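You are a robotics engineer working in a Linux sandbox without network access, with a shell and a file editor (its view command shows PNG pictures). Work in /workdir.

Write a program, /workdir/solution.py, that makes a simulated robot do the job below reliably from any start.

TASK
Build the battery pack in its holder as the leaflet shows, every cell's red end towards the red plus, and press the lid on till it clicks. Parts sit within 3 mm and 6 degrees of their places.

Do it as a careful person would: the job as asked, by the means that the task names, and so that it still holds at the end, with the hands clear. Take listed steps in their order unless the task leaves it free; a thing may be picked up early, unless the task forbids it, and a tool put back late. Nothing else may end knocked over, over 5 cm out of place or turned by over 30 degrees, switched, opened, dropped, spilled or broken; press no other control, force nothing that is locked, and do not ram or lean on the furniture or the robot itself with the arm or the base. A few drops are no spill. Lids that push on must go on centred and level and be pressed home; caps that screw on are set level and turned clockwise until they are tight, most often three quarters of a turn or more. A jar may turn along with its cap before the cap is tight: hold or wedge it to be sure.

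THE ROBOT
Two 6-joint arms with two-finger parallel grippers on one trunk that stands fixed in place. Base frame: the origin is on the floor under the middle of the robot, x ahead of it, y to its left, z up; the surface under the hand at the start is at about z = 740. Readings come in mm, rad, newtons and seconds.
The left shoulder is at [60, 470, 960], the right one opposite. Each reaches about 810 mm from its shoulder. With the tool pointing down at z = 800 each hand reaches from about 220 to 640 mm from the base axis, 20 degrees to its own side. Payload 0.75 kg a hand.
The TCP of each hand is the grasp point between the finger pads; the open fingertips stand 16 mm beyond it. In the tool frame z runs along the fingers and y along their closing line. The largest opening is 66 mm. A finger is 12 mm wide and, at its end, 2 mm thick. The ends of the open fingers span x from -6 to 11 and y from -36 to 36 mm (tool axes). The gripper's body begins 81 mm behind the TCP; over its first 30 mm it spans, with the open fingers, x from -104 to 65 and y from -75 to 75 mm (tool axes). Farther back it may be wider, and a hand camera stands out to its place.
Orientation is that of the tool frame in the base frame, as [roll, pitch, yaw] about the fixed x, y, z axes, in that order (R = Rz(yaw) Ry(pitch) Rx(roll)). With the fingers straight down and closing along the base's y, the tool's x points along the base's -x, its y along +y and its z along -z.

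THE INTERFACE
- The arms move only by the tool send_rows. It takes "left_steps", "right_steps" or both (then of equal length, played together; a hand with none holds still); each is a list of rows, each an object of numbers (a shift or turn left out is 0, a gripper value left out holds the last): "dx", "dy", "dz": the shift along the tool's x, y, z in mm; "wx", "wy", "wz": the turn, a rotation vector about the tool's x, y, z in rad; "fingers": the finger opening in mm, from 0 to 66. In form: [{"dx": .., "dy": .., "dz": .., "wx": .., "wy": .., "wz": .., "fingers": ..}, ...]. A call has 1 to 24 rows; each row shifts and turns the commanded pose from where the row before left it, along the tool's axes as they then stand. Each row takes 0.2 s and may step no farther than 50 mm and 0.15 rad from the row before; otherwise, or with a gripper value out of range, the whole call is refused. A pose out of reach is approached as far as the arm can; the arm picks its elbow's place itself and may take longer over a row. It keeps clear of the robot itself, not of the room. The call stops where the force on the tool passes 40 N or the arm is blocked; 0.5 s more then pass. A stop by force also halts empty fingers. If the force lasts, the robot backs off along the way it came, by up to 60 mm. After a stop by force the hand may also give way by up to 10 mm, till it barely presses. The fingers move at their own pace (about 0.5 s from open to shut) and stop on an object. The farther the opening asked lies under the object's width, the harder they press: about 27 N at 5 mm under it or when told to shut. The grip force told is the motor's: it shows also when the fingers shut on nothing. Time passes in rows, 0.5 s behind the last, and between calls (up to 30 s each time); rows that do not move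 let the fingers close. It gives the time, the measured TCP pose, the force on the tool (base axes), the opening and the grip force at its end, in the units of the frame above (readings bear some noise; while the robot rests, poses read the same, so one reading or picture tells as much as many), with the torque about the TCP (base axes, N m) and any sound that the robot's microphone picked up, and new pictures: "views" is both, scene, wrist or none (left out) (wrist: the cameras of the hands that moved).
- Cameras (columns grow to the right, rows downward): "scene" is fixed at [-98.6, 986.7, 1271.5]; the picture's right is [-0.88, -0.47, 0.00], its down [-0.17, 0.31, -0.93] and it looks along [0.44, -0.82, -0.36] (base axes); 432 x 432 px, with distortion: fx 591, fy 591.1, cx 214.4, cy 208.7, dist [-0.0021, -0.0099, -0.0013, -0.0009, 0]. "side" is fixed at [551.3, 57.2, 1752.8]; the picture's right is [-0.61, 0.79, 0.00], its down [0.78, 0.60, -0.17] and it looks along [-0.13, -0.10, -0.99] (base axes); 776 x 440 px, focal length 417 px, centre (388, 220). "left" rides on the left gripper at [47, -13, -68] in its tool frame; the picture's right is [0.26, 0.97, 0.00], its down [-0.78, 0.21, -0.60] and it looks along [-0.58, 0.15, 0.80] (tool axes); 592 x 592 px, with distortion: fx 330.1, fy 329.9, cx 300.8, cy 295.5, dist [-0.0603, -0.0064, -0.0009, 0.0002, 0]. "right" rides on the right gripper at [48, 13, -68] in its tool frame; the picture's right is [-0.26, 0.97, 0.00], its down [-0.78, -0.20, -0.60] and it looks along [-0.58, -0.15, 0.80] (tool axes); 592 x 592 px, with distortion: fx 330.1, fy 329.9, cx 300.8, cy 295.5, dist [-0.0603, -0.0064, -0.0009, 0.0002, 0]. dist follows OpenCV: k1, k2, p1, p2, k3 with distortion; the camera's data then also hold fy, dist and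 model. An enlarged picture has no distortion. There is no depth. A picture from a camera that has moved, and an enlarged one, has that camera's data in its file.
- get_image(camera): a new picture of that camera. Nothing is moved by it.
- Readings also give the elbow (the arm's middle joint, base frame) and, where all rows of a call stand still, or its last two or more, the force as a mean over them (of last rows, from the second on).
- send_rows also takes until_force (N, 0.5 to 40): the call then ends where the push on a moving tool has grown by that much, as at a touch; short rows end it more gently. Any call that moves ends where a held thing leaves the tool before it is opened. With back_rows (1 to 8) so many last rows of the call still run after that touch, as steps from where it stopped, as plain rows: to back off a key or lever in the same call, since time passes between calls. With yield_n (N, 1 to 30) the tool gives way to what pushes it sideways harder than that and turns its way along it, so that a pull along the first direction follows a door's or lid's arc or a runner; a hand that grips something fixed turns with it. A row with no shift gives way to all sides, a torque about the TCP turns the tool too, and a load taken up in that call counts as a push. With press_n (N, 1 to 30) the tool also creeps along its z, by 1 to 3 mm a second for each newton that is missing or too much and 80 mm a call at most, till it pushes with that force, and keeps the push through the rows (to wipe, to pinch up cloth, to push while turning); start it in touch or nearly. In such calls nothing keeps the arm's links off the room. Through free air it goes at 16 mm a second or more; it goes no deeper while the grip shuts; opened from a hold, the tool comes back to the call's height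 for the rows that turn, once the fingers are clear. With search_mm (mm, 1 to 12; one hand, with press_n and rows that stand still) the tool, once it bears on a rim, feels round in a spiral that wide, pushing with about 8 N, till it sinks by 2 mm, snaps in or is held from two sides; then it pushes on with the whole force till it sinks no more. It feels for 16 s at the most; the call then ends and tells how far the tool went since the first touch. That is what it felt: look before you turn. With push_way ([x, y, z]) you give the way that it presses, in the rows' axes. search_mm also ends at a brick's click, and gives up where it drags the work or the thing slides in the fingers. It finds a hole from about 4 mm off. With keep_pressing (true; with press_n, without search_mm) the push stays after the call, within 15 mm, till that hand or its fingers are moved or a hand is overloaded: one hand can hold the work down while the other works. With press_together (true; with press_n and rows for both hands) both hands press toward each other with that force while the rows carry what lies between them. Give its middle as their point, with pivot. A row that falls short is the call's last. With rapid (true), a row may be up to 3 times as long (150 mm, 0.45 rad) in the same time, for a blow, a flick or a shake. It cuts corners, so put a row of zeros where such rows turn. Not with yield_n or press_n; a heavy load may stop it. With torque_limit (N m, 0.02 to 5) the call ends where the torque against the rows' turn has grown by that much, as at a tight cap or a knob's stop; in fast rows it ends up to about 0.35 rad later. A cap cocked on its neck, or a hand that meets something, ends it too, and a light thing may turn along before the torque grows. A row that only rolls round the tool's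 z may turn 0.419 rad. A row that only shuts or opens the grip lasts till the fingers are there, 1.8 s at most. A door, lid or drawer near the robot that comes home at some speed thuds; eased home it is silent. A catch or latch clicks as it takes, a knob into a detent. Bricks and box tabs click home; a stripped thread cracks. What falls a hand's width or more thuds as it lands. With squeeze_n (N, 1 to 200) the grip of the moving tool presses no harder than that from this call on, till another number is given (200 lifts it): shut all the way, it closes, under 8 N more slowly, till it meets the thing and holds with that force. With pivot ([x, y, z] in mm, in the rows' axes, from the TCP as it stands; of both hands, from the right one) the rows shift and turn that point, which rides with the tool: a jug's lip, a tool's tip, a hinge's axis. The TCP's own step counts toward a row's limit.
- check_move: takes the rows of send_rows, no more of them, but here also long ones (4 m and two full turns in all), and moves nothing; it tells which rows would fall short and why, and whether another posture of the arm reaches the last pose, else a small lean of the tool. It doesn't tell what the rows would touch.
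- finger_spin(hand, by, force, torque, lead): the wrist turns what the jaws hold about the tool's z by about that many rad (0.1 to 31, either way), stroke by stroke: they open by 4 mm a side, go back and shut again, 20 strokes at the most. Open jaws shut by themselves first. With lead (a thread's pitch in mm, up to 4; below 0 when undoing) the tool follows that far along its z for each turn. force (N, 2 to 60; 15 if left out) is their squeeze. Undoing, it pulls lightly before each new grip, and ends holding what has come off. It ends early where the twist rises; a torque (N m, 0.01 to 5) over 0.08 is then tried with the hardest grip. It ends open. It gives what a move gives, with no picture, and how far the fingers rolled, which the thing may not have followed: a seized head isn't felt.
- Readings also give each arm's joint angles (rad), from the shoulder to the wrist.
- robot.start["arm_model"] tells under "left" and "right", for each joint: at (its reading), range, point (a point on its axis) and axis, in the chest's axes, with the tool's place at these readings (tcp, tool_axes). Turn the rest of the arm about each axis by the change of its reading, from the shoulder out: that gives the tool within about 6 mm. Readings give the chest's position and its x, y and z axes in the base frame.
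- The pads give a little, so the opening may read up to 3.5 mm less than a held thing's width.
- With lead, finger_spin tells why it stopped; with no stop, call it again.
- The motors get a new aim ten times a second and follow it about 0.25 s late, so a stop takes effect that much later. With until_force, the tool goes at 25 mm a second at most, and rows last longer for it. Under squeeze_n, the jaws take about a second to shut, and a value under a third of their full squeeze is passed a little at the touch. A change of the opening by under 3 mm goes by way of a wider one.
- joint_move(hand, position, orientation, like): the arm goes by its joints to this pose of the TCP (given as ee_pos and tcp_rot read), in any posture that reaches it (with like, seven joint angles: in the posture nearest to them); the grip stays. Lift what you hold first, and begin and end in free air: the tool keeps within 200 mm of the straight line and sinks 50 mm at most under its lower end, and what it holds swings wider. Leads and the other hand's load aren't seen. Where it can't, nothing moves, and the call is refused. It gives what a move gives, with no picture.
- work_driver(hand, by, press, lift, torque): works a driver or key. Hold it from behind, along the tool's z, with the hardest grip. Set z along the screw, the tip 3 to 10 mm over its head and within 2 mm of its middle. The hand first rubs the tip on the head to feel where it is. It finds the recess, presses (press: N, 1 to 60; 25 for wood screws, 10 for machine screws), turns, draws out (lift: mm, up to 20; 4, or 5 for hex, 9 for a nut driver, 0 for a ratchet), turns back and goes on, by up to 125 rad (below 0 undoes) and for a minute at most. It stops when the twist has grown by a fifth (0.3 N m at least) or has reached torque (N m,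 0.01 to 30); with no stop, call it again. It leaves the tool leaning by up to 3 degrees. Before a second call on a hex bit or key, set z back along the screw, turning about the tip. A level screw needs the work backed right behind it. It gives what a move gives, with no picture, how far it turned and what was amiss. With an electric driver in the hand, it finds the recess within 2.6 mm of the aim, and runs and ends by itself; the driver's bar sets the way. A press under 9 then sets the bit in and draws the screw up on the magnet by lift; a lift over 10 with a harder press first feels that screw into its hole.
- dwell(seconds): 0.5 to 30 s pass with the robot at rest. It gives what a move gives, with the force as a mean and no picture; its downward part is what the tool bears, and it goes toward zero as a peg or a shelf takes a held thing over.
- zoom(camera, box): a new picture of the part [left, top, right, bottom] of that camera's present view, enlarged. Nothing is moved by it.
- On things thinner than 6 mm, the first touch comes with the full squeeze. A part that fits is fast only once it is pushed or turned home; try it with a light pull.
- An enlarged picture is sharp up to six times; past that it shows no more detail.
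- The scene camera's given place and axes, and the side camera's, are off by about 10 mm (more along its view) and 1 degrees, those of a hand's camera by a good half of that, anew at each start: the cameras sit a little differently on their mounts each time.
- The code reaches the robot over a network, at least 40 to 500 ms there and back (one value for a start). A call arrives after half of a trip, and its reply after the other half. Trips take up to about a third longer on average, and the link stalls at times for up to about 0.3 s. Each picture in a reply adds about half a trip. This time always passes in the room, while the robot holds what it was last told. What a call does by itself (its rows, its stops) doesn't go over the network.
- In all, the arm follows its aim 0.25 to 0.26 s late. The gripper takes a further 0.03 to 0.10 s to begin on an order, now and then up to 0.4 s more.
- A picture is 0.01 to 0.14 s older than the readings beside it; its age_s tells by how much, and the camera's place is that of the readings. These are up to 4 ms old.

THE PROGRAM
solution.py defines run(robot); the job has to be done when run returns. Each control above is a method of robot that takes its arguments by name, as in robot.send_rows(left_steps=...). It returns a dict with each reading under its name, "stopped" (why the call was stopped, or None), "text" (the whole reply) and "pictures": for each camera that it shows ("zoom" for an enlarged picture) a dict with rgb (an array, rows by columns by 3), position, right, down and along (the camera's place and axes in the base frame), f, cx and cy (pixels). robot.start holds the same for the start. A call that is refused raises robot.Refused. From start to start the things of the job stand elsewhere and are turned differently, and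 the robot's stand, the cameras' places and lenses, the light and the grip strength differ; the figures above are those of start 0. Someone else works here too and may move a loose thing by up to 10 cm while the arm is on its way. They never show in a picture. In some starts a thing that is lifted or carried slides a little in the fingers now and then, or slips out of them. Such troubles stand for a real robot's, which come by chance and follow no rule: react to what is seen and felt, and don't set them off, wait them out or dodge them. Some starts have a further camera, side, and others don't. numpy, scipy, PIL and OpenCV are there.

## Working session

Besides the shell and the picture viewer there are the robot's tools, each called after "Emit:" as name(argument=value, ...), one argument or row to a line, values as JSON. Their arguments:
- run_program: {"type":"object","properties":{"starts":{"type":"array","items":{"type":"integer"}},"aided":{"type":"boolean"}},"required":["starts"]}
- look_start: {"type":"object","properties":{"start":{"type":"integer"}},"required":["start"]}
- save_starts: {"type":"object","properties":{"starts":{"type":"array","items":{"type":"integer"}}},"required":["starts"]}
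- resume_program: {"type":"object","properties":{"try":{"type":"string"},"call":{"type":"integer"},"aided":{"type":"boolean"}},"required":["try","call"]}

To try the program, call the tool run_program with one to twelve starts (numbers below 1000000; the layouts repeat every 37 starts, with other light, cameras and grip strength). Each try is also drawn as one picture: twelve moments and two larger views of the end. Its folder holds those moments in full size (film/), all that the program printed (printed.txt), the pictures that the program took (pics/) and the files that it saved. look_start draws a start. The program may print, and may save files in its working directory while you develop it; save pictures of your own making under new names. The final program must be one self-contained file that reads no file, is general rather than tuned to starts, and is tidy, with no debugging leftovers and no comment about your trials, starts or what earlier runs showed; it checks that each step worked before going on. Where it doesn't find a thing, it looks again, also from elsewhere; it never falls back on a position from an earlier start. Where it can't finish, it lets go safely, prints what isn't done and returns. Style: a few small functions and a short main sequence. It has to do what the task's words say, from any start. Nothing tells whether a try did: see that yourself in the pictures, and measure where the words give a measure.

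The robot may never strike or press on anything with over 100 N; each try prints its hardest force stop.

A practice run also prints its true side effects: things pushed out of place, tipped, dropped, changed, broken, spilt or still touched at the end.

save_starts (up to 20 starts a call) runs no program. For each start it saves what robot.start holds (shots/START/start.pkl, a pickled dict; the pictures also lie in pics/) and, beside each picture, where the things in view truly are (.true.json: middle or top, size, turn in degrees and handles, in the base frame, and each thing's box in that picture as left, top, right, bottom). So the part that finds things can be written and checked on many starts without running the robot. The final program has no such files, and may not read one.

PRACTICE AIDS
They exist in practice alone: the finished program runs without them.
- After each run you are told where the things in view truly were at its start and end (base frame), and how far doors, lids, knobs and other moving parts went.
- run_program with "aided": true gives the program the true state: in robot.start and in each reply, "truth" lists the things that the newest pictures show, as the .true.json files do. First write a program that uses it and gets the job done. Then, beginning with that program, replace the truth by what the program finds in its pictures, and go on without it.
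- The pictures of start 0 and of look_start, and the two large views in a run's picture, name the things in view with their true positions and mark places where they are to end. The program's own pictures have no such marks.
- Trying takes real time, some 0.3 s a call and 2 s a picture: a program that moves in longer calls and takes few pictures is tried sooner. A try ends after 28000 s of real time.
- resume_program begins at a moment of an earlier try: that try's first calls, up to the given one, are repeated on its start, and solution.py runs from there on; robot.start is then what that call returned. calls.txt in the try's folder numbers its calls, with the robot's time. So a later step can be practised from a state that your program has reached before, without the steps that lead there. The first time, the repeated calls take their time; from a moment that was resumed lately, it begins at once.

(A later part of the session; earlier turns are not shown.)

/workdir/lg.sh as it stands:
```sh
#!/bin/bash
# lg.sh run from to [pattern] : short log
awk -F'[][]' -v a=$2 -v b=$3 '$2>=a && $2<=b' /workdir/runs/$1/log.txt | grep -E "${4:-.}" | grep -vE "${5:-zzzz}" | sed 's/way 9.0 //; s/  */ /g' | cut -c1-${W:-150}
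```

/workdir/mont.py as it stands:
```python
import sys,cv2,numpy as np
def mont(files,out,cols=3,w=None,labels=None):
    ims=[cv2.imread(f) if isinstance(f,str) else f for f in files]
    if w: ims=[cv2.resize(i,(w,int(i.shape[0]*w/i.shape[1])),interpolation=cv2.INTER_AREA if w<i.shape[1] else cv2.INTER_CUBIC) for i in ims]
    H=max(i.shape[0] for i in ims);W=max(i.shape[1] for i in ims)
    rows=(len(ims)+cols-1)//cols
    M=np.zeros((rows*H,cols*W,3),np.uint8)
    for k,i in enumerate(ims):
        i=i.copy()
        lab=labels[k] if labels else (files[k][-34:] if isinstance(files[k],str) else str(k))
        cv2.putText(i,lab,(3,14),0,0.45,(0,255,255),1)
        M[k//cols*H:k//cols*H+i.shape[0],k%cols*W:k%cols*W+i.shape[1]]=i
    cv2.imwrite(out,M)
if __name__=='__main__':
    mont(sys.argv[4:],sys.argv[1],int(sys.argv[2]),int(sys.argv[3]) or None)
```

```bash
cd /workdir && W=170 ./lg.sh 020_start11 97 130 . ; echo; W=170 ./lg.sh 020_start20 80 140 . " [FS] "
```

```text
[97] view left tool (296.1 181.5 911.3 | 179.4 -14.9 -179.8) open 65.9
[97] see cutout 0.81/9 way 1.0 (260.9 128.3 748.7 | -0.0 -0.0 -96.5) 
[97] NOT cutout 0.46/6 way 1.0 (180.3 345.4 748.5 | 0.0 0.0 -71.5) 
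[97] NOT cutout 0.33/8 way 1.0 (181.9 311.5 748.4 | 0.0 0.0 -64.3) 
[97] CHECKPOINT surveyed real 313 cpu 37
[97] left offset [ 24. 2. 2. -27. -43. 19.] sd [1.4 2.6 3.5 1.1 0.7 3.5] mount [ 7.99 0.02 7.11 -0.44 0.42 0.25] sd [0.2 0.15 0.16 0.06 0.1 0.07]
[97] right offset [-24. -2. 4. 18. 23. 25.] sd [1.8 2.4 3.3 1. 1. 3.8] mount [-2.15 -1.47 1.98 -0.2 0.25 0.22] sd [0.22 0.15 0.17 0.06 0.1 0.07]
[97] holder True False (454.9 -64.9 739.7 | 0.0 0.0 -91.0) 
[97] shell True False (298.0 -132.2 740.5 | -0.5 0.3 -88.8) 
[97] lid True False (688.8 185.8 740.0 | -0.1 -0.2 65.5) 
[97] board True False (425.7 178.6 755.1 | 0.0 0.0 -98.0) 
[97] connector True False (496.2 161.0 749.0 | 0.0 -0.0 -12.7) 
[97] cutout True False (260.9 128.3 748.6 | -0.0 -0.0 -97.0) 
[97] plate True False (362.2 126.5 755.0 | 0.0 0.0 -8.1) 
[97] plate True False (373.4 206.3 755.0 | 0.0 0.0 -8.0) 
[97] plate True False (379.1 246.2 755.0 | 0.0 0.0 -8.1) 
[97] plate True False (367.8 166.3 755.0 | 0.0 0.0 -8.0) 
[97] cell True False (423.7 -289.3 755.0 | -0.0 0.0 -85.9) 
[97] cell True False (461.7 -286.9 755.0 | 0.0 0.0 -86.0) 
[97] cell True False (500.5 -283.4 755.0 | -0.0 -0.0 94.0) 
[97] cell True False (576.3 -278.5 755.0 | -0.0 0.0 -85.9) 
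[97] cell True False (538.4 -280.8 755.0 | 0.0 -0.0 93.8) 
[97] cell True False (430.6 -372.6 754.9 | 0.0 0.1 93.8) 
[97] cell True False (468.5 -370.2 754.9 | 0.0 -0.0 -86.0) 
[97] cell True False (544.2 -364.9 755.0 | -0.0 0.0 -86.0) 
[97] cell True False (506.2 -367.4 755.0 | 0.0 0.0 -85.8) 
[97] PLAN shell 1.83 right at (298.0 -132.2 740.5 | -0.5 0.3 -88.8) grip (5.2 -11.1 20.6 | 0.0 7.0 0.0) direct True
[98] F l t260 miss -3 1 17 6 -11 -8 | lag 0 2 9 9 -16 -4 | F [10. -3. 1.] step -495 -642 404 -183 42 -735 
[100] F r t267 miss 0 -5 4 -23 -6 18 | lag -3 -15 -5 -25 -1 23 | F [3. 1. 5.] step 646 776 -188 127 -692 2397 
[102] view right tool (287.1 -140.1 796.5 | 179.7 -6.8 91.1) open 65.9
[102] see shell 0.50/408 (296.9 -131.1 741.2 | -0.6 0.2 -88.6) [-1.15 -1.08 0.74 -0.1 -0.1 0.22]
[104] F r t272 miss 1 -3 -8 -21 -1 18 | lag -2 -11 0 -24 4 22 | F [-4. -6. 4.] step 2 68 -2 32 -56 -25 
[104] square [-1.52 -4.09 2.25 0.88 -0. -0.02]
[105] S r t272 miss 2 0 -2 2 1 -5 | lag -1 0 -9 0 5 -1 | F [2. 4. 2.] step 5 0 15 7 -14 -2 [ 1.14 -0.7 -0.17]
[106] S r t273 miss -6 -2 3 15 -3 -16 | lag -3 -10 4 12 2 -12 | F [-4. -6. 5.] step -3 8 0 2 -5 -10 [-0.18 0.88 -0.67]
[107] S r t274 miss -1 -2 -1 -2 -1 2 | lag -4 -10 6 1 4 -2 | F [-5. -7. 4.] step 3 10 -4 0 -1 4 [ 0.6 1.13 -0.65]
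[108] S r t275 miss -1 1 2 4 -2 -4 | lag -4 1 -6 4 3 -7 | F [3. 4. 2.] step 3 0 9 0 -15 0 [-0.2 -0.56 0.59]
[109] S r t276 miss 1 0 0 0 2 2 | lag -2 -8 0 1 7 0 | F [-2. -3. 5.] step 0 4 0 0 -7 0 [ 0. -0.85 -0.19]
[110] grasp shell 24.2 (5.0 -11.1 20.7 | 0.0 7.5 0.0) was (5.0 -12.1 20.7 | 0.8 7.5 0.2)
[111] F r t278 miss 0 1 1 2 5 1 | lag 0 31 -1 4 0 -3 | F [ 2. 2. -8.] step 0 -36 0 -8 37 10 
[112] F r t280 miss 0 5 -10 -4 8 5 | lag 0 34 -2 -2 3 0 | F [-0. -0. -9.] step 0 -50 -7 -12 49 12 
[113] view right tool (284.5 -136.2 796.3 | 179.9 -7.3 91.5) open 24.2
[113] see holder 0.54/4 (455.1 -65.0 740.0 | 0.0 -0.0 -91.0) [ 0.11 0.3 0.29 0.04 -0.02 0.01]
[113] see shell 0.48/274 (295.4 -129.7 775.6 | -0.5 0.2 -88.6) [-1.23 -0.12 0.14 -0.63 0.33 -0.13]
[113] easiest 0.47 (455.0 -64.8 747.7 | 0.0 0.0 -91.0)
[114] F r t283 miss 0 -2 9 2 1 -4 | lag 3 -8 1 -1 6 0 | F [-4. -3. 4.] step -63 266 -504 -35 234 21 
[115] view right tool (369.2 -73.8 794.2 | 179.7 -6.6 89.4) open 24.2
[115] NOT holder 0.00/0 (455.0 -64.8 739.7 | 0.0 0.0 -91.0) [ 0. 0. 0. -0. 0. 0.]
[115] see shell 0.50/274 (380.4 -68.1 773.6 | -0.3 -0.6 -90.8) [-0.05 -0.02 -0.04 0. -0.04 -0.01]
[116] F r t288 miss 2 0 2 -1 -1 4 | lag 5 -4 -7 -4 4 8 | F [-2. -1. 4.] step -104 174 -306 7 127 -95 
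[117] view right tool (440.8 -71.3 784.9 | 179.4 -7.0 89.2) open 24.2
[117] see holder 0.67/15 (455.2 -64.8 739.8 | 0.0 0.0 -91.0) [-0.03 0.18 0.14 0.01 0. -0.01]
[117] see shell 0.46/274 (452.0 -65.4 764.2 | -0.0 -0.3 -91.0) [-0.01 0. -0.02 -0. 0.01 -0. ]
[117] square [-0.81 3.02 0.58 0.04 0.27 0.03]
[118] S r t289 miss 1 -2 -6 0 4 -2 | lag 4 -5 1 -3 -1 3 | F [-12. -13. 1.] step -4 18 -25 2 11 -2 [-1.71 0.8 2.76]
[119] S r t290 miss 1 0 1 0 -3 1 | lag 4 0 -7 -3 1 5 | F [3. 4. 3.] step -2 0 13 1 -14 -3 [-0.74 0.06 -0.97]
[120] S r t291 miss 1 0 1 -2 -2 1 | lag 3 -1 -7 -4 3 5 | F [3. 3. 4.] step 0 0 5 0 -5 0 [-0.52 -0.39 0.23]
[121] S r t292 miss 0 0 1 0 0 0 | lag 3 -4 -6 -2 5 4 | F [2. 3. 4.] step -1 3 6 1 -12 -3 [ 0.14 -0.26 -0.45]
[121] above [ 0.14 -0.26 1.35 0.14 0.06 -0.04]
[122] S r t293 miss -3 -3 3 0 -5 -3 | lag 0 -7 -4 -3 -1 1 | F [0. 1. 4.] step 0 9 1 0 -10 -1 [0.89 1.44 1.09]
[123] S r t294 miss 0 -4 -1 -1 2 1 | lag -1 -7 6 -3 -3 0 | F [-12. -13. 5.] step 0 12 -14 0 12 0 [-0.52 0.3 1.84]
[124] S r t294 miss 0 -2 -4 1 4 1 | lag -2 -5 4 -1 -1 -1 | F [-12. -14. 4.] step 0 6 -4 0 1 0 [-0.8 0.37 1.63]
[124] down 6.1 [-0.42 2.09 -3.77 -0.03 -0.06 -0.07]
[126] F r t297 miss 0 -2 -9 0 2 -2 | lag -3 42 0 3 -3 -6 | F [ 4. 2. -7.] step 0 -25 -2 -2 27 2 
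[127] F r t298 miss 1 -4 -2 0 1 -4 | lag -2 39 -2 3 -4 -8 | F [ 8. 8. -6.] step 0 -31 0 -2 39 7 
[129] view right tool (442.3 -70.0 806.7 | 179.6 -7.1 89.1) open 65.9
[129] see holder 0.59/169 (454.6 -65.1 740.5 | -0.0 -0.0 -90.9) [ 0.38 -0.46 0.81 -0.03 -0.02 0.06]
[129] see shell 0.47/408 (455.1 -65.0 748.5 | -0.7 0.1 -91.1) [ 0.36 -0.03 0.84 -0.67 0.13 -0.09]
[129] rest shell True [ 0.33 -0.03 0.69 -0.66 0.12 -0.09]
[129] CHECKPOINT shell real 378 cpu 41
[129] PLAN plate 0.65 left at (362.3 126.9 755.0 | 0.0 0.0 -8.0) grip (-7.1 0.0 18.3 | 0.0 14.0 180.0) direct True

[80] view right tool (486.9 -344.6 983.4 | -179.9 -14.6 -100.0) open 65.9
[80] see cell 0.86/16 way 1.0 (441.2 -308.9 755.1 | -0.0 0.0 -99.4) 
[80] see cell 0.86/15 way 1.0 (516.5 -321.0 755.0 | -0.0 0.0 80.6) 
[80] see cell 0.85/15 way 1.0 (554.2 -327.6 755.0 | 0.0 0.0 -99.3) 
[80] see cell 0.83/19 way 1.0 (427.1 -392.2 754.9 | -0.0 -0.0 -99.1) 
[80] see cell 0.81/16 way 1.0 (478.8 -314.8 754.9 | 0.0 0.0 80.6) 
[80] see cell 0.81/18 way 1.0 (502.6 -404.7 754.9 | -0.0 0.0 -99.4) 
[80] see cell 0.80/18 way 1.0 (464.8 -398.4 754.9 | -0.0 -0.0 -99.4) 
[80] see cell 0.75/19 way 1.0 (389.7 -385.5 754.9 | 0.0 0.1 80.6) 
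[80] CHECKPOINT surveyed real 261 cpu 30
[80] left offset [-37. -15. 11. 73. 29. 3.] sd [1.2 2.7 4.1 1.2 1.1 3.4] mount [ 0.52 -2.03 8.68 1.03 0.44 0.45] sd [0.2 0.15 0.16 0.07 0.1 0.07]
[80] right offset [ -8. -2. -2. 32. -8. -53.] sd [1.7 2.2 2.9 1. 0.8 3.5] mount [-2.97 -4.18 4.98 0.12 -0.2 0.15] sd [0.21 0.15 0.16 0.06 0.11 0.08]
[80] holder True False (507.2 -104.8 739.8 | 0.0 0.0 -89.3) 
[80] shell True False (363.5 -102.3 739.6 | -0.3 0.0 -94.9) 
[80] lid True False (740.2 219.8 741.4 | -0.3 0.2 -69.0) 
[80] board True False (570.2 173.2 755.0 | 0.0 -0.0 -90.9) 
[80] connector True False (419.3 101.2 749.0 | 0.0 -0.1 -15.3) 
[80] cutout True False (415.6 59.3 748.5 | 0.0 0.0 -11.1) 
[80] plate True False (517.3 115.6 755.0 | 0.0 -0.0 -0.6) 
[80] plate True False (518.0 155.8 755.0 | 0.0 -0.0 -0.8) 
[80] plate True False (518.5 196.0 755.0 | 0.0 -0.0 -0.8) 
[80] plate True False (518.9 236.2 755.0 | 0.0 -0.0 -0.8) 
[80] cell True False (403.9 -298.7 755.1 | -0.0 0.0 -99.4) 
[80] cell True False (441.2 -309.0 755.1 | 0.0 0.0 -99.5) 
[80] cell True False (516.5 -321.0 755.0 | 0.0 0.0 80.6) 
[80] cell True False (554.2 -327.6 755.1 | -0.0 0.0 -99.3) 
[80] cell True False (427.2 -392.1 755.0 | 0.0 0.0 -99.2) 
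[80] cell True False (478.7 -314.7 755.0 | 0.0 0.0 80.5) 
[80] cell True False (502.6 -404.7 755.0 | 0.0 0.0 -99.4) 
[80] cell True False (464.8 -398.3 755.0 | 0.0 0.0 -99.4) 
[80] cell True False (389.7 -385.5 755.0 | 0.0 0.0 80.6) 
[80] PLAN shell 1.75 right at (363.5 -102.3 739.6 | -0.3 0.0 -94.9) grip (7.1 -11.1 20.5 | 0.0 14.0 0.0) direct True
[84] view right tool (351.8 -107.1 795.7 | -180.0 -13.7 85.5) open 65.9
[84] see shell 0.64/440 (363.3 -103.3 740.8 | -0.3 0.0 -95.0) [ 0.93 -0.12 1.2 -0.07 0.04 -0.15]
[86] square [-0.45 -1.61 0.56 0.54 -0.05 0.07]
[92] grasp shell 24.1 (7.4 -11.1 20.0 | 0.0 13.4 0.0) was (7.4 -9.9 20.0 | 0.1 13.4 0.1)
[95] view right tool (352.8 -107.1 796.2 | -179.6 -13.1 84.8) open 24.1
[95] see holder 0.43/14 (506.6 -104.6 739.2 | -0.1 0.0 -89.3) [-0.08 -0.74 -0.63 -0.08 0.01 0.01]
[95] see shell 0.64/281 (364.6 -103.4 776.6 | -0.3 -0.5 -95.2) [ 2.37 0.01 0.15 0.01 -0.15 -0.03]
[95] easiest 0.54 (507.1 -104.9 747.8 | 0.0 0.0 -89.3)
[97] view right tool (423.1 -109.0 794.0 | -179.4 -13.7 90.8) open 24.1
[97] NOT holder 0.00/0 (507.1 -104.9 739.8 | 0.0 0.0 -89.3) [ 0. -0. -0. 0. 0. -0.]
[97] see shell 0.64/280 (433.9 -103.6 774.0 | -0.7 0.2 -89.1) [ 0.07 -0.03 -0.09 -0.09 0.04 -0.01]
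[99] view right tool (496.0 -109.4 783.0 | -179.9 -13.4 90.9) open 24.1
[99] see holder 0.65/30 (506.4 -104.9 740.3 | -0.0 0.0 -89.3) [-0.05 -0.67 0.56 -0.07 -0.02 -0.01]
[99] see shell 0.62/281 (507.7 -104.2 762.6 | -0.1 -0.0 -89.2) [ 0.02 -0.01 -0.02 -0.01 0.05 -0.03]
[99] square [ 0.73 -0.53 2.3 0.09 0.06 -0.13]
[103] above [ 0.4 0.51 0.51 -0.12 -0.11 -0.1 ]
[104] down 6.1 [ 0.54 0.88 -0.36 0.05 -0.12 -0.15]
[108] view right tool (495.6 -109.8 785.5 | 180.0 -13.4 90.8) open 24.1
[108] NOT holder 0.00/0 (507.2 -104.9 739.8 | 0.0 0.0 -89.3) [ 0. -0. -0. -0. 0. -0.]
[108] see shell 0.61/280 (506.7 -104.6 765.6 | -0.0 0.0 -89.3) [ 0.01 0.01 0.04 0. 0.05 -0.02]
[108] square [ 0.35 0.49 -0.68 0.07 0.01 -0.01]
[113] above [ 0.75 -1.08 -0.08 -0. -0.08 0.19]
[117] view right tool (494.4 -108.6 782.5 | -179.9 -13.1 91.6) open 24.1
[117] see holder 0.74/15 (507.3 -104.9 739.9 | 0.0 0.0 -89.3) [-0.01 0.09 0.06 0.01 -0. 0. ]
[117] see shell 0.60/281 (505.3 -103.3 762.4 | -0.2 -0.4 -88.5) [ 0. -0.01 -0.05 -0.02 0. -0.03]
[117] square [ 2.65 1.82 2.48 0.24 0.37 -0.81]
[118] square [-1.77 -0.27 -0.06 0.22 0.05 0.5 ]
[119] square [ 2.95 0.31 -1.9 -0.15 -0.34 -0.34]
[120] square [-2.67 0.6 4.5 0.51 0.55 0.03]
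[129] above [-0.08 0.39 1.85 0.33 0.31 0.03]
[130] down 6.1 [-1.51 1.02 -0.61 0.74 0.68 -0.15]
[134] view right tool (492.1 -106.2 781.2 | -179.7 -13.1 91.0) open 24.1
[134] see holder 0.50/25 (507.0 -104.9 739.7 | 0.0 0.0 -89.3) [ 0.02 -0.17 -0.1 -0.01 -0.01 0.02]
[134] see shell 0.60/281 (503.1 -101.0 761.3 | -0.4 -0.3 -89.1) [ 0. 0.01 0.03 0.04 0.06 -0.03]
[134] square [ 2.99 3.99 3.61 0.4 0.33 -0.25]
[135] square [-0.6 0.29 -0.18 -0.04 0.05 -0.34]
[136] square [-1.41 -1.72 -0.03 -0.15 -0.11 0.26]
[137] square [ 1.19 1.29 0.83 0.08 -0.01 -0.14]
[140] above [ 0.55 -0.02 2.23 -0.64 -0.25 0.37]
```

```bash
cd /workdir && W=170 ./lg.sh 020_start11 130 600 "shell|PLAN|down|above|rest|TEXT|LOST|shifted" | head -90
```

```text
[146] see shell 0.50/9 (455.3 -65.1 748.4 | -0.7 0.1 -91.1) [-0.01 0.04 0.04 -0.01 0.01 -0.01]
[146] shifted 0.73 0.84
[148] see shell 0.41/281 (456.0 -64.9 748.5 | -0.4 0.2 -91.4) [-0.66 0.31 0.19 0.22 0.09 -0.29]
[150] see shell 0.41/253 (455.7 -64.8 748.4 | -0.3 0.3 -91.2) [-0.23 -0.07 0. 0.21 0.1 0.05]
[155] above [-0.39 0.14 2.09 0.37 0.38 -0.19]
[157] down 10.0 [ -0.72 0.19 -10.22 -0. 0.12 -0.18]
[162] see shell 0.40/277 (456.0 -65.3 748.8 | -0.3 0.3 -91.3) [ 0.51 0.27 0.36 0.12 0.09 -0.08]
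[162] rest plate True [ 0.53 0.02 0.02 -0.05 0.09 -0.03]
[162] PLAN plate 2.75 left at (368.6 166.5 755.0 | 0.0 0.0 -8.0) grip (-13.2 0.0 15.4 | 0.0 42.0 180.0) direct True
[175] see shell 0.48/34 (455.2 -65.0 748.1 | -0.4 0.3 -91.2) [ 0.13 -0.53 -0.41 -0.05 0.01 0.02]
[177] see shell 0.54/381 (455.9 -65.4 748.6 | -0.4 0.1 -91.0) [ 0.27 0.24 0.22 -0.01 -0.17 0.19]
[179] see shell 0.53/393 (456.0 -65.4 748.6 | -0.4 0.1 -91.0) [-0.09 0.1 0.12 -0.04 -0.06 0.11]
[181] above [ 0.25 -0.15 2.38 0.53 0.42 -0.39]
[183] down 10.0 [-1.34 1.77 -9.89 0.42 0.41 -0.51]
[188] see shell 0.47/436 (455.9 -64.9 748.7 | -0.3 0.1 -91.1) [-0.56 -0.02 0.2 0.01 -0.04 -0.04]
[188] rest plate True [-0.14 0.43 0.19 -0.3 -0.46 -0.32]
[188] PLAN plate 5.51 left at (374.1 206.0 755.0 | 0.0 0.0 -8.0) grip (7.1 0.0 18.3 | 0.0 14.0 0.0) direct False
[201] NOT shell 0.00/0 (456.0 -65.2 748.5 | -0.4 0.1 -91.1) [-0. -0. -0. 0. 0. 0.]
[204] NOT shell 0.00/0 (455.9 -65.2 748.5 | -0.4 0.1 -91.1) [-0. -0. 0. -0. 0. -0.]
[213] NOT shell 0.00/0 (455.9 -65.1 748.5 | -0.4 0.1 -91.1) [-0. -0. -0. -0. 0. 0.]
[213] rest plate True [-0.46 -0.34 -0.12 0.2 0.14 0.16]
[213] PLAN plate 0.22 right at (319.4 0.2 748.9 | 0.2 0.1 100.2) grip (-7.1 0.0 18.3 | 0.0 14.0 180.0) direct True
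[229] see shell 0.76/22 (456.2 -65.0 748.5 | -0.3 0.1 -91.0) [ 0.03 -0.01 0.04 0.02 -0. 0. ]
[233] see shell 0.48/436 (455.9 -64.3 748.7 | -0.3 0.0 -91.1) [-0.69 -0.21 0.22 0.1 -0.13 -0.08]
[235] see shell 0.48/416 (456.2 -64.3 748.7 | -0.3 0.1 -91.1) [-0.33 0.07 0.19 0.03 -0.05 0.02]
[240] above [ 0.09 0.35 2.17 -0.48 0.63 -0.28]
[243] down 10.0 [ 2.22 2.33 -2.09 0.19 -0.06 -0.36]
[247] see shell 0.47/412 (456.3 -64.4 748.4 | -0.4 0.1 -91.0) [-0.07 0.08 -0.19 -0.03 -0.04 0.1 ]
[252] above [ 0.17 0.33 1.58 -0.37 0.24 -0.29]
[255] down 10.0 [ 0.86 0.18 -2.59 0.01 -0.34 -0.32]
[259] see shell 0.48/415 (456.2 -64.5 748.6 | -0.3 0.1 -91.0) [ 0.06 -0.12 0.1 0.07 -0.01 0.05]
[268] above [ 0.17 -0.04 2.45 -0.64 0.64 -0.03]
[270] down 10.0 [ 1.16 -1.12 -9.51 -0.04 0.23 -0.02]
[275] see shell 0.50/448 (456.0 -64.5 748.7 | -0.2 0.1 -91.1) [-0.07 -0.33 0.22 0.06 0.01 -0.1 ]
[275] rest plate True [-0.35 0.03 0.1 -0.06 0.24 0.14]
[275] PLAN plate 5.48 left at (379.8 245.6 755.0 | 0.0 0.0 -8.0) grip (7.1 0.0 18.3 | 0.0 14.0 0.0) direct False
[291] NOT shell 0.00/0 (456.1 -64.6 748.5 | -0.3 0.1 -91.1) [ 0. 0. -0. 0. 0. -0.]
[294] NOT shell 0.00/0 (456.1 -64.6 748.5 | -0.3 0.1 -91.1) [-0. 0. -0. 0. 0. -0.]
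[304] see shell 0.79/20 (455.8 -65.2 748.5 | -0.3 0.0 -91.0) [ 0.63 -0.32 0.02 0.02 -0.04 0.01]
[304] shifted 0.84 0.91
[304] rest plate True [-1.25 -0.38 0.2 0.17 -0.81 -0.16]
[304] PLAN plate 0.19 right at (322.9 -0.0 749.2 | 0.2 -0.8 99.9) grip (-7.1 0.0 18.3 | 0.0 14.0 180.0) direct True
[320] see shell 0.78/27 (456.1 -64.6 748.6 | -0.3 0.1 -91.0) [ 0.03 0.09 0.09 0.01 0.01 -0.02]
[324] see shell 0.56/251 (455.8 -64.1 748.5 | -0.3 0.1 -91.1) [-0.47 -0.21 0. -0. -0.04 -0.04]
[326] see shell 0.57/247 (455.9 -64.1 748.4 | -0.3 0.0 -91.0) [-0.13 0.04 -0.08 -0.01 -0.04 0.01]
[329] above [-0.28 0.54 2.22 -0.19 0.28 -0.05]
[330] down 10.0 [ 1.11 0.96 -0.96 0.03 -0.12 0.06]
[334] see shell 0.56/244 (455.8 -64.2 748.5 | -0.3 0.1 -91.0) [-0. -0.05 0.07 -0.01 -0.03 0.01]
[338] above [-0.45 -0.99 0.32 -0.4 0.24 -0.18]
[342] see shell 0.55/241 (455.8 -64.1 748.5 | -0.3 0.0 -91.0) [-0.06 -0.06 -0.02 0.01 -0.04 0. ]
[345] above [-0.38 -0.24 2.49 -0.06 0.2 0.01]
[348] down 10.0 [ 1.93 -1.2 -6.8 -0.41 0.53 -0.26]
[353] see shell 0.56/282 (456.1 -64.1 748.5 | -0.3 0.1 -91.0) [-0.02 0.28 0.03 -0. 0.01 0.07]
[353] rest plate True [-0.24 -0.16 0.1 0.08 0.26 -0.06]
[353] PLAN board 2.69 left at (426.1 178.2 755.0 | 0.0 0.0 -97.8) grip (-13.2 0.0 14.4 | 0.0 42.0 180.0) direct True
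[370] NOT shell 0.00/0 (456.1 -64.3 748.5 | -0.3 0.1 -91.0) [ 0. -0. -0. 0. 0. 0.]
[370] shifted 0.58 0.66
[372] see shell 0.48/282 (456.1 -64.5 748.4 | -0.1 0.1 -91.0) [ 0.17 0.07 -0.11 0.19 -0.01 -0.03]
[374] see shell 0.49/288 (456.0 -64.4 748.3 | -0.1 0.0 -91.0) [ 0.06 -0.07 -0.13 0.15 -0.02 0.02]
[384] above [ 1.52 -0.39 2.38 0.98 -1.12 0.08]
[388] see shell 0.48/294 (455.8 -65.1 748.3 | -0.1 0.0 -91.0) [ 0.82 -0.25 -0.07 0.16 -0.05 -0.07]
[399] above [ 0.96 -1.94 3.55 0.51 -0.11 0.27]
[403] see shell 0.51/287 (456.0 -64.3 748.2 | -0.2 0.1 -90.8) [-0.48 0.04 -0.22 0.06 0.05 0.19]
[403] shifted 0.42 0.53
[411] above [ 0.4 -0.44 2.73 0. -0.33 0.05]
[412] down 8.0 [ 1.51 -0.05 -0.05 0.4 -0.42 -0.33]
[416] see shell 0.47/293 (456.0 -65.0 748.3 | -0.1 -0.0 -91.1) [ 0.52 0.03 -0.09 0.12 -0.07 -0.17]
[416] shifted 0.33 0.52
[427] above [ 0.22 -0.11 4.61 0.12 -0.68 0.36]
[428] down 8.0 [ 0.54 0.58 4.68 0.84 -1.26 -0.24]
[432] see shell 0.54/275 (456.2 -65.2 748.1 | -0.1 0.0 -91.0) [ 0.35 0.16 -0.23 0.13 -0.03 0.02]
[441] above [ 1.52 -0.54 0.6 -0.07 -0.86 -0.6 ]
[445] see shell 0.38/273 (456.4 -64.7 748.4 | -0.1 0.1 -90.6) [-0.33 0.22 0.11 0.06 0.07 0.35]
[445] shifted 0.38 0.43
[459] above [-0.05 -0.83 11.04 -0.38 -0.89 -0.49]
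[460] down 8.0 [ 0.74 -0.35 7.82 0.14 -1.52 -1.13]
[464] see shell 0.55/263 (456.5 -65.1 748.1 | -0.1 0.0 -90.9) [ 0.31 0.24 -0.24 0.08 -0.05 -0.12]
[464] shifted 0.42 0.51
[482] above [ 0.58 -0.87 1.91 0.12 -0.52 0.14]
[486] NOT shell 0.25/257 (457.5 -64.9 748.2 | -0.2 0.1 -90.6) [-0.16 1.06 -0.08 -0.08 0.02 0.22]
[501] above [ 0.47 -1.46 13.14 1.15 -0.67 -0.66]
[503] shell True True (456.4 -65.0 748.3 | -0.2 0.1 -90.8) (0.0 0.0 0.0 | 0.0 0.0 0.0)
```

```bash
cd /workdir && python show.py s=1.2 cols=2 lines=0 020_start11 117 129 020_start20 99 117
```

```text
(no output)
```

View /workdir/tmp/m.png

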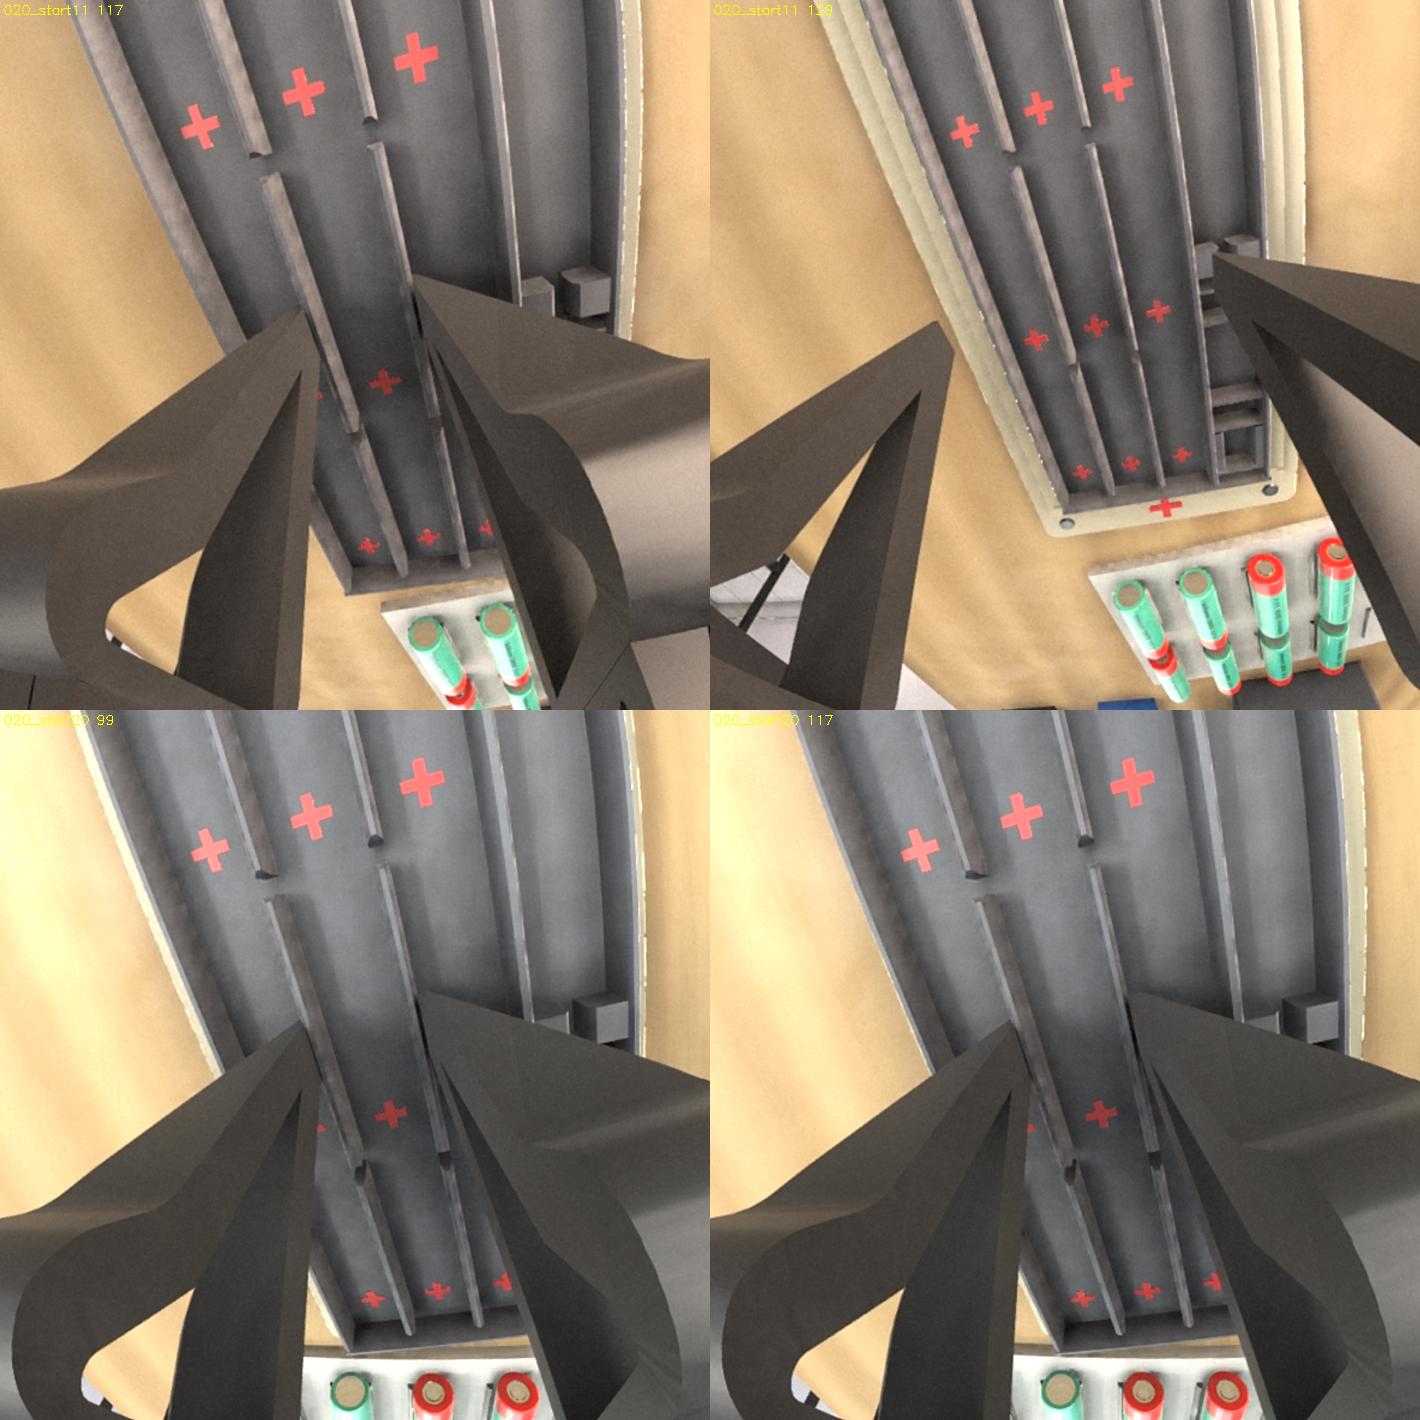

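```bash
cd /workdir && W=150 ./lg.sh 020_start11 353 416 . "see plate|NOT plate|holder"
```

```text
[353] view right tool (435.8 -165.5 817.9 | -179.7 -13.7 -0.9) open 65.5
[353] see shell 0.56/282 (456.1 -64.1 748.5 | -0.3 0.1 -91.0) [-0.02 0.28 0.03 -0. 0.01 0.07]
[353] rest plate True [-0.24 -0.16 0.1 0.08 0.26 -0.06]
[353] CHECKPOINT plate real 784 cpu 65
[353] PLAN board 2.69 left at (426.1 178.2 755.0 | 0.0 0.0 -97.8) grip (-13.2 0.0 14.4 | 0.0 42.0 180.0) direct True
[355] F r t627 miss 0 12 12 3 -8 -4 | lag 3 13 4 0 -13 -8 | F [11. 4. 1.] step -454 -906 487 229 583 2222 
[357] F l t633 miss 3 -13 -5 -1 1 1 | lag 0 -21 3 -4 6 5 | F [-9. 4. 5.] step 75 931 -311 1036 -513 1035 
[359] view left tool (431.3 188.3 812.3 | -178.9 -42.2 -98.8) open 65.9
[359] see board 0.55/47 (423.9 177.8 755.6 | -0.1 0.0 -97.7) [ 0.69 -2.14 0.59 -0.07 0.03 0.13]
[361] F l t638 miss 1 -3 -2 -1 3 3 | lag 0 -10 -11 -4 9 7 | F [1. 0. 5.] step 0 73 11 54 -34 -70 
[361] square [-1.88 0.52 1.05 -0. -0.14 -0.09]
[362] S l t638 miss 0 -1 0 3 1 -2 | lag 0 -7 -8 0 6 2 | F [ 2. -0. 5.] step 0 7 1 4 -4 -7 [ 0.84 -0.14 0.11]
[363] S l t639 miss 0 -3 -2 -2 3 3 | lag -3 -9 -9 -5 8 7 | F [2. 0. 5.] step 0 7 2 7 -5 -8 [ 1.49 -0.29 -0.52]
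[364] S l t640 miss -1 2 1 1 -1 -2 | lag 2 -4 -2 3 0 2 | F [-5. 1. 5.] step -3 5 1 0 0 -4 [-1.17 0.51 -0.36]
[365] S l t641 miss 0 -1 -3 -1 1 1 | lag -3 -7 4 2 2 -3 | F [-10. 3. 5.] step 2 9 -5 0 0 2 [ 0.98 -0.72 -1.13]
[366] S l t642 miss 0 3 -1 -1 0 0 | lag 2 -4 2 -1 2 4 | F [-9. 3. 6.] step 0 4 -1 0 0 -1 [-0.77 -0.16 0.43]
[367] grasp board 2.0 (-13.5 0.0 13.6 | 0.0 42.0 180.0) was (-13.5 0.3 13.6 | 0.4 42.0 -179.8)
[368] F l t644 miss 0 -5 3 -4 -2 5 | lag 1 31 -6 -1 -8 1 | F [ 10. -5. -10.] step 0 -36 5 -25 14 38 
[369] F l t646 miss 0 -8 8 2 -9 -3 | lag 1 27 2 5 -15 -7 | F [10. -5. -8.] step 0 -45 0 -32 25 50 
[370] view left tool (427.6 191.3 805.3 | 179.9 -41.9 -97.3) open 2.0
[370] NOT shell 0.00/0 (456.1 -64.3 748.5 | -0.3 0.1 -91.0) [ 0. -0. -0. 0. 0. 0.]
[370] shifted 0.58 0.66
[370] see board 0.66/39 (426.0 176.0 793.7 | -0.6 6.4 -97.9) [ 2.08 0.17 2.23 -0.44 6.22 -0.49]
[370] easiest 15.73 (490.3 -24.8 759.8 | -0.3 0.1 -91.0)
[371] F l t649 miss 1 0 5 -2 2 -2 | lag -2 -3 13 -5 7 2 | F [-13. 10. 5.] step 289 394 -730 -23 -79 517 
[372] view left tool (489.1 -8.6 798.4 | 179.6 -47.9 -90.5) open 2.0
[372] see shell 0.48/282 (456.1 -64.5 748.4 | -0.1 0.1 -91.0) [ 0.17 0.07 -0.11 0.19 -0.01 -0.03]
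[372] see board 0.54/39 (489.2 -25.5 788.9 | -0.8 2.2 -91.4) [ 0.52 0.01 0.66 0.02 1.92 -0.11]
[373] F l t651 miss 2 -1 2 -6 -1 5 | lag 5 -4 10 -9 4 9 | F [-12. 10. 6.] step -7 18 27 96 -25 -102 
[374] view left tool (489.7 -7.8 787.6 | 179.8 -49.7 -90.3) open 2.0
[374] see shell 0.49/288 (456.0 -64.4 748.3 | -0.1 0.0 -91.0) [ 0.06 -0.07 -0.13 0.15 -0.02 0.02]
[374] see board 0.52/39 (490.0 -25.1 779.3 | -0.6 0.9 -91.1) [ 0.05 0.01 0.29 0.02 0.55 -0.04]
[374] square [-0.44 0.24 -0.46 0.36 -0.79 0.08]
[375] F l t654 miss 0 3 -3 4 -2 -5 | lag 3 0 6 2 3 -1 | F [-8. 6. 5.] step -3 -1 13 32 -7 -37 
[375] square [-0.42 -0.79 0.58 -0.15 0.14 -0.06]
[376] S l t655 miss 1 -2 1 1 -2 0 | lag 4 -4 9 -2 2 4 | F [-8. 6. 5.] step 0 6 -2 3 -1 -4 [0.69 0.88 1. ]
[377] S l t656 miss 2 -2 5 4 -3 -3 | lag 2 7 -3 2 2 1 | F [ 8. -6. 0.] step 0 0 12 15 -8 -20 [ 0.1 -0.99 -0.03]
[378] S l t656 miss 1 -3 1 -4 0 4 | lag -1 -5 1 -6 5 8 | F [-8. 8. 8.] step 0 5 0 7 -5 -8 [ 0.47 -0.86 1.81]
[379] S l t657 miss 2 -4 0 -1 0 2 | lag 5 -6 7 1 -2 4 | F [-14. 9. 8.] step -2 5 -2 0 0 0 [ 0.88 -0.66 2.31]
[380] S l t658 miss 2 -3 0 3 0 2 | lag 5 -5 4 0 -1 6 | F [-7. 6. 8.] step -2 3 -1 0 0 -7 [ 0.98 -0.37 2.43]
[381] S l t659 miss 1 -4 0 1 2 -2 | lag 4 -6 8 1 0 1 | F [-15. 9. 9.] step -2 6 -3 0 0 0 [1.01 0.1 2.44]
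[382] S l t660 miss 1 -5 1 1 0 4 | lag 4 -7 5 -2 0 9 | F [-10. 6. 9.] step -2 6 -1 2 0 -7 [1.01 0.39 2.36]
[383] S l t661 miss 0 -3 1 5 -1 1 | lag 3 -6 7 2 0 5 | F [-13. 7. 11.] step 0 6 -1 2 0 -5 [1.31 0.48 1.47]
[384] S l t662 miss 2 1 -4 3 0 -4 | lag 5 5 -11 0 4 0 | F [ 6. -7. 6.] step -3 0 9 13 0 -22 [ 1.52 -0.38 0.58]
[384] above [ 1.52 -0.39 2.38 0.98 -1.12 0.08]
[385] F l t663 miss 0 7 10 6 -3 -25 | lag 4 56 1 9 -8 -29 | F [ 17. -18. -13.] step 0 -31 10 -22 8 29 
[386] F l t664 miss -8 12 -6 -22 11 8 | lag -4 61 3 -19 6 4 | F [ 0. -1. -9.] step 0 -20 -7 -16 7 38 
[387] F l t666 miss -6 3 -2 9 5 -9 | lag -9 0 6 6 10 -5 | F [-13. 12. 10.] step 6 15 -20 -9 -2 25 
[388] view left tool (492.8 -6.3 787.9 | 179.8 -50.9 -90.1) open 2.0
[388] see shell 0.48/294 (455.8 -65.1 748.3 | -0.1 0.0 -91.0) [ 0.82 -0.25 -0.07 0.16 -0.05 -0.07]
[388] see board 0.51/41 (493.2 -23.6 779.9 | -0.7 0.3 -90.8) [-0.06 0.05 0.22 -0.09 0.51 0.06]
[388] square [ 1.67 -3.05 -1.11 0.4 -0.2 -0.15]
[389] S l t668 miss -6 -2 0 9 2 -6 | lag -9 1 -8 7 7 -2 | F [ 6. -2. 7.] step 6 0 17 23 -16 -37 [-1.31 2.81 1.8 ]
[390] S l t668 miss -4 0 -3 0 -1 -1 | lag -7 2 -10 -2 4 3 | F [ 7. -3. 7.] step 5 0 7 3 -6 -4 [-1.05 2.44 1.92]
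[391] S l t669 miss -3 -5 1 0 -1 0 | lag -5 -7 3 -2 3 3 | F [-8. 7. 10.] step 4 6 0 1 -2 0 [-0.57 2.16 2.11]
[392] S l t670 miss -1 1 0 2 -1 -3 | lag -4 -1 6 0 4 -1 | F [-9. 8. 10.] step 2 6 -1 0 0 0 [-0.21 0.89 -0.76]
[393] S l t671 miss 1 -4 -2 -1 1 4 | lag -1 -7 2 -4 5 8 | F [-11. 10. 13.] step 0 7 -1 5 -1 -7 [0.61 1.17 3.04]
[394] S l t672 miss 1 -5 -2 1 -2 4 | lag 2 -7 3 -2 2 8 | F [-11. 10. 14.] step 0 7 -1 2 0 -5 [1.42 1.7 3.05]
[395] S l t673 miss 0 0 -4 7 -1 -2 | lag 1 13 -11 4 2 2 | F [10. -7. 7.] step 0 0 7 2 0 -4 [1.62 1.37 2.72]
[396] S l t674 miss 2 -1 -4 4 -2 2 | lag 5 14 -12 1 0 6 | F [ 14. -11. 5.] step -1 0 9 3 0 -9 [1.51 0.84 2.6 ]
[397] S l t674 miss 2 -4 3 7 0 -9 | lag 5 14 -4 6 0 -5 | F [ 16. -14. 5.] step -2 0 6 0 0 -2 [ 0.8 -0.46 2.9 ]
[398] S l t675 miss 1 0 -2 0 1 5 | lag 4 15 5 3 -4 1 | F [-2. 0. 6.] step 0 0 -3 -16 0 17 [ 0.9 -0.49 2.79]
[399] S l t676 miss 4 -1 2 -5 -4 -4 | lag 7 24 2 -2 -8 -8 | F [ 8. -10. 0.] step -2 0 0 -4 2 3 [ 0.97 -1.93 1.75]
[399] above [ 0.96 -1.94 3.55 0.51 -0.11 0.27]
[400] F l t678 miss 0 10 5 -1 -6 -13 | lag 5 59 -4 1 -12 -17 | F [ 19. -19. -12.] step 0 -30 9 -22 8 29 
[401] F l t679 miss -4 12 1 -24 -2 17 | lag 1 60 10 -21 -7 13 | F [ 3. -3. -8.] step 0 -23 -2 -8 10 26 
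[402] F l t681 miss -2 6 6 5 -1 -5 | lag -2 3 15 2 4 -1 | F [-10. 8. 8.] step 0 25 -32 24 11 -20 
[403] view left tool (489.7 -6.5 781.9 | 179.2 -50.9 -89.7) open 2.0
[403] see shell 0.51/287 (456.0 -64.3 748.2 | -0.2 0.1 -90.8) [-0.48 0.04 -0.22 0.06 0.05 0.19]
[403] shifted 0.42 0.53
[403] see board 0.53/40 (489.8 -25.4 774.9 | -0.9 0.5 -91.4) [ 1.1 -0.02 0.76 0.05 0.29 -0.43]
[403] square [ 0.36 0.16 3.91 0.7 -0.45 0.53]
[404] F l t684 miss -1 0 10 12 -4 -20 | lag -4 -2 19 9 1 -16 | F [-5. 4. 6.] step 2 -15 22 22 -18 -23 
[404] square [ 1.17 1.13 2.61 -0.24 0.05 0.14]
[405] S l t685 miss 0 -5 8 7 -1 -5 | lag -3 -7 15 6 3 -2 | F [-13. 9. 9.] step 0 12 -14 0 0 0 [-0.37 -0.25 1.34]
[406] S l t686 miss 0 0 -5 -4 2 5 | lag 0 -3 3 -1 3 9 | F [-13. 9. 10.] step 0 7 -5 0 0 0 [0.45 0.86 1.57]
[407] S l t686 miss 0 0 -2 6 0 6 | lag 0 -3 4 4 3 10 | F [-14. 9. 10.] step 0 5 -1 0 0 -7 [1.06 1.17 0.59]
[408] S l t687 miss 0 -1 -1 8 -1 -1 | lag 0 9 -8 5 4 3 | F [ 8. -6. 4.] step 0 0 5 0 -1 -9 [1.15 0.61 0.3 ]
[409] S l t688 miss 0 0 -5 0 3 2 | lag -2 10 -12 -1 8 6 | F [ 4. -3. 4.] step 0 0 5 0 -2 -5 [1.04 0.26 2.59]
[410] S l t689 miss 0 0 -4 -5 1 6 | lag -2 11 -11 -8 6 10 | F [12. -8. 3.] step 0 0 6 3 -3 -6 [ 0.61 -0.24 1.35]
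[411] S l t690 miss 0 0 0 4 1 -2 | lag -2 13 4 7 1 -6 | F [ 2. -3. 4.] step 0 0 -1 -7 0 9 [ 0.4 -0.43 0.93]
[411] above [ 0.4 -0.44 2.73 0. -0.33 0.05]
[412] S l t691 miss 3 -6 -4 -9 1 10 | lag 6 -8 3 -12 3 14 | F [-15. 7. 14.] step -2 16 -6 12 0 -22 [ 1.51 -0.06 3.95]
[412] down 8.0 [ 1.51 -0.05 -0.05 0.4 -0.42 -0.33]
[413] F l t692 miss 0 9 4 -1 0 -9 | lag 6 59 -5 2 -5 -13 | F [ 18. -17. -12.] step 0 -31 10 -21 8 28 
[414] F l t694 miss -2 8 2 -18 5 13 | lag 4 56 -3 -15 -1 9 | F [ 10. -10. -8.] step 0 -22 0 -9 2 22 
[415] F l t695 miss -3 0 -4 -4 6 7 | lag 0 -3 5 -7 11 11 | F [-12. 9. 10.] step -2 4 3 23 -9 -22 
[416] view left tool (491.5 -4.8 787.3 | 179.6 -51.5 -89.4) open 2.0
[416] see shell 0.47/293 (456.0 -65.0 748.3 | -0.1 -0.0 -91.1) [ 0.52 0.03 -0.09 0.12 -0.07 -0.17]
[416] shifted 0.33 0.52
[416] see board 0.52/43 (492.3 -21.8 783.4 | -1.3 -3.6 -89.6) [-1.38 0.28 2.82 -0.57 -3.58 1.08]
[416] square [ 2.1 -1.95 -4.8 1.05 3.7 -1.3 ]
```

```bash
cd /workdir && python show.py s=1.1 cols=3 lines=1 020_start11 357:board 370:board 374:board 388:board 403:board 432:board
```

```text
[ WARN:0@0.033] global loadsave.cpp:275 findDecoder imread_('/workdir/runs/020_start11/v357.png'): can't open/read file: check file path/integrity
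Traceback (most recent call last):
  File "/workdir/show.py", line 27, in <module>
    n,*k=a.split(':');A.append(overlay(run,S,int(n),k,opt['s'],opt['gain'],opt['pad'],opt['lines'],True));Lb.append(run+' '+a)
                               ~~~~~~~^^^^^^^^^^^^^^^^^^^^^^^^^^^^^^^^^^^^^^^^^^^^^^^^^^^^^^^^^^^^^^^^^^
  File "/workdir/show.py", line 12, in overlay
    im=cv2.resize(np.clip(im*float(gain),0,255).astype('u1'),None,fx=s,fy=s,interpolation=cv2.INTER_CUBIC);B=[]
                          ~~^~~~~~~~~~~~
TypeError: unsupported operand type(s) for *: 'NoneType' and 'float'
```

```bash
cd /workdir && python show.py s=1 cols=3 lines=1 020_start11 359 370 374 388 403 432 && echo ok
```

```text
ok
```

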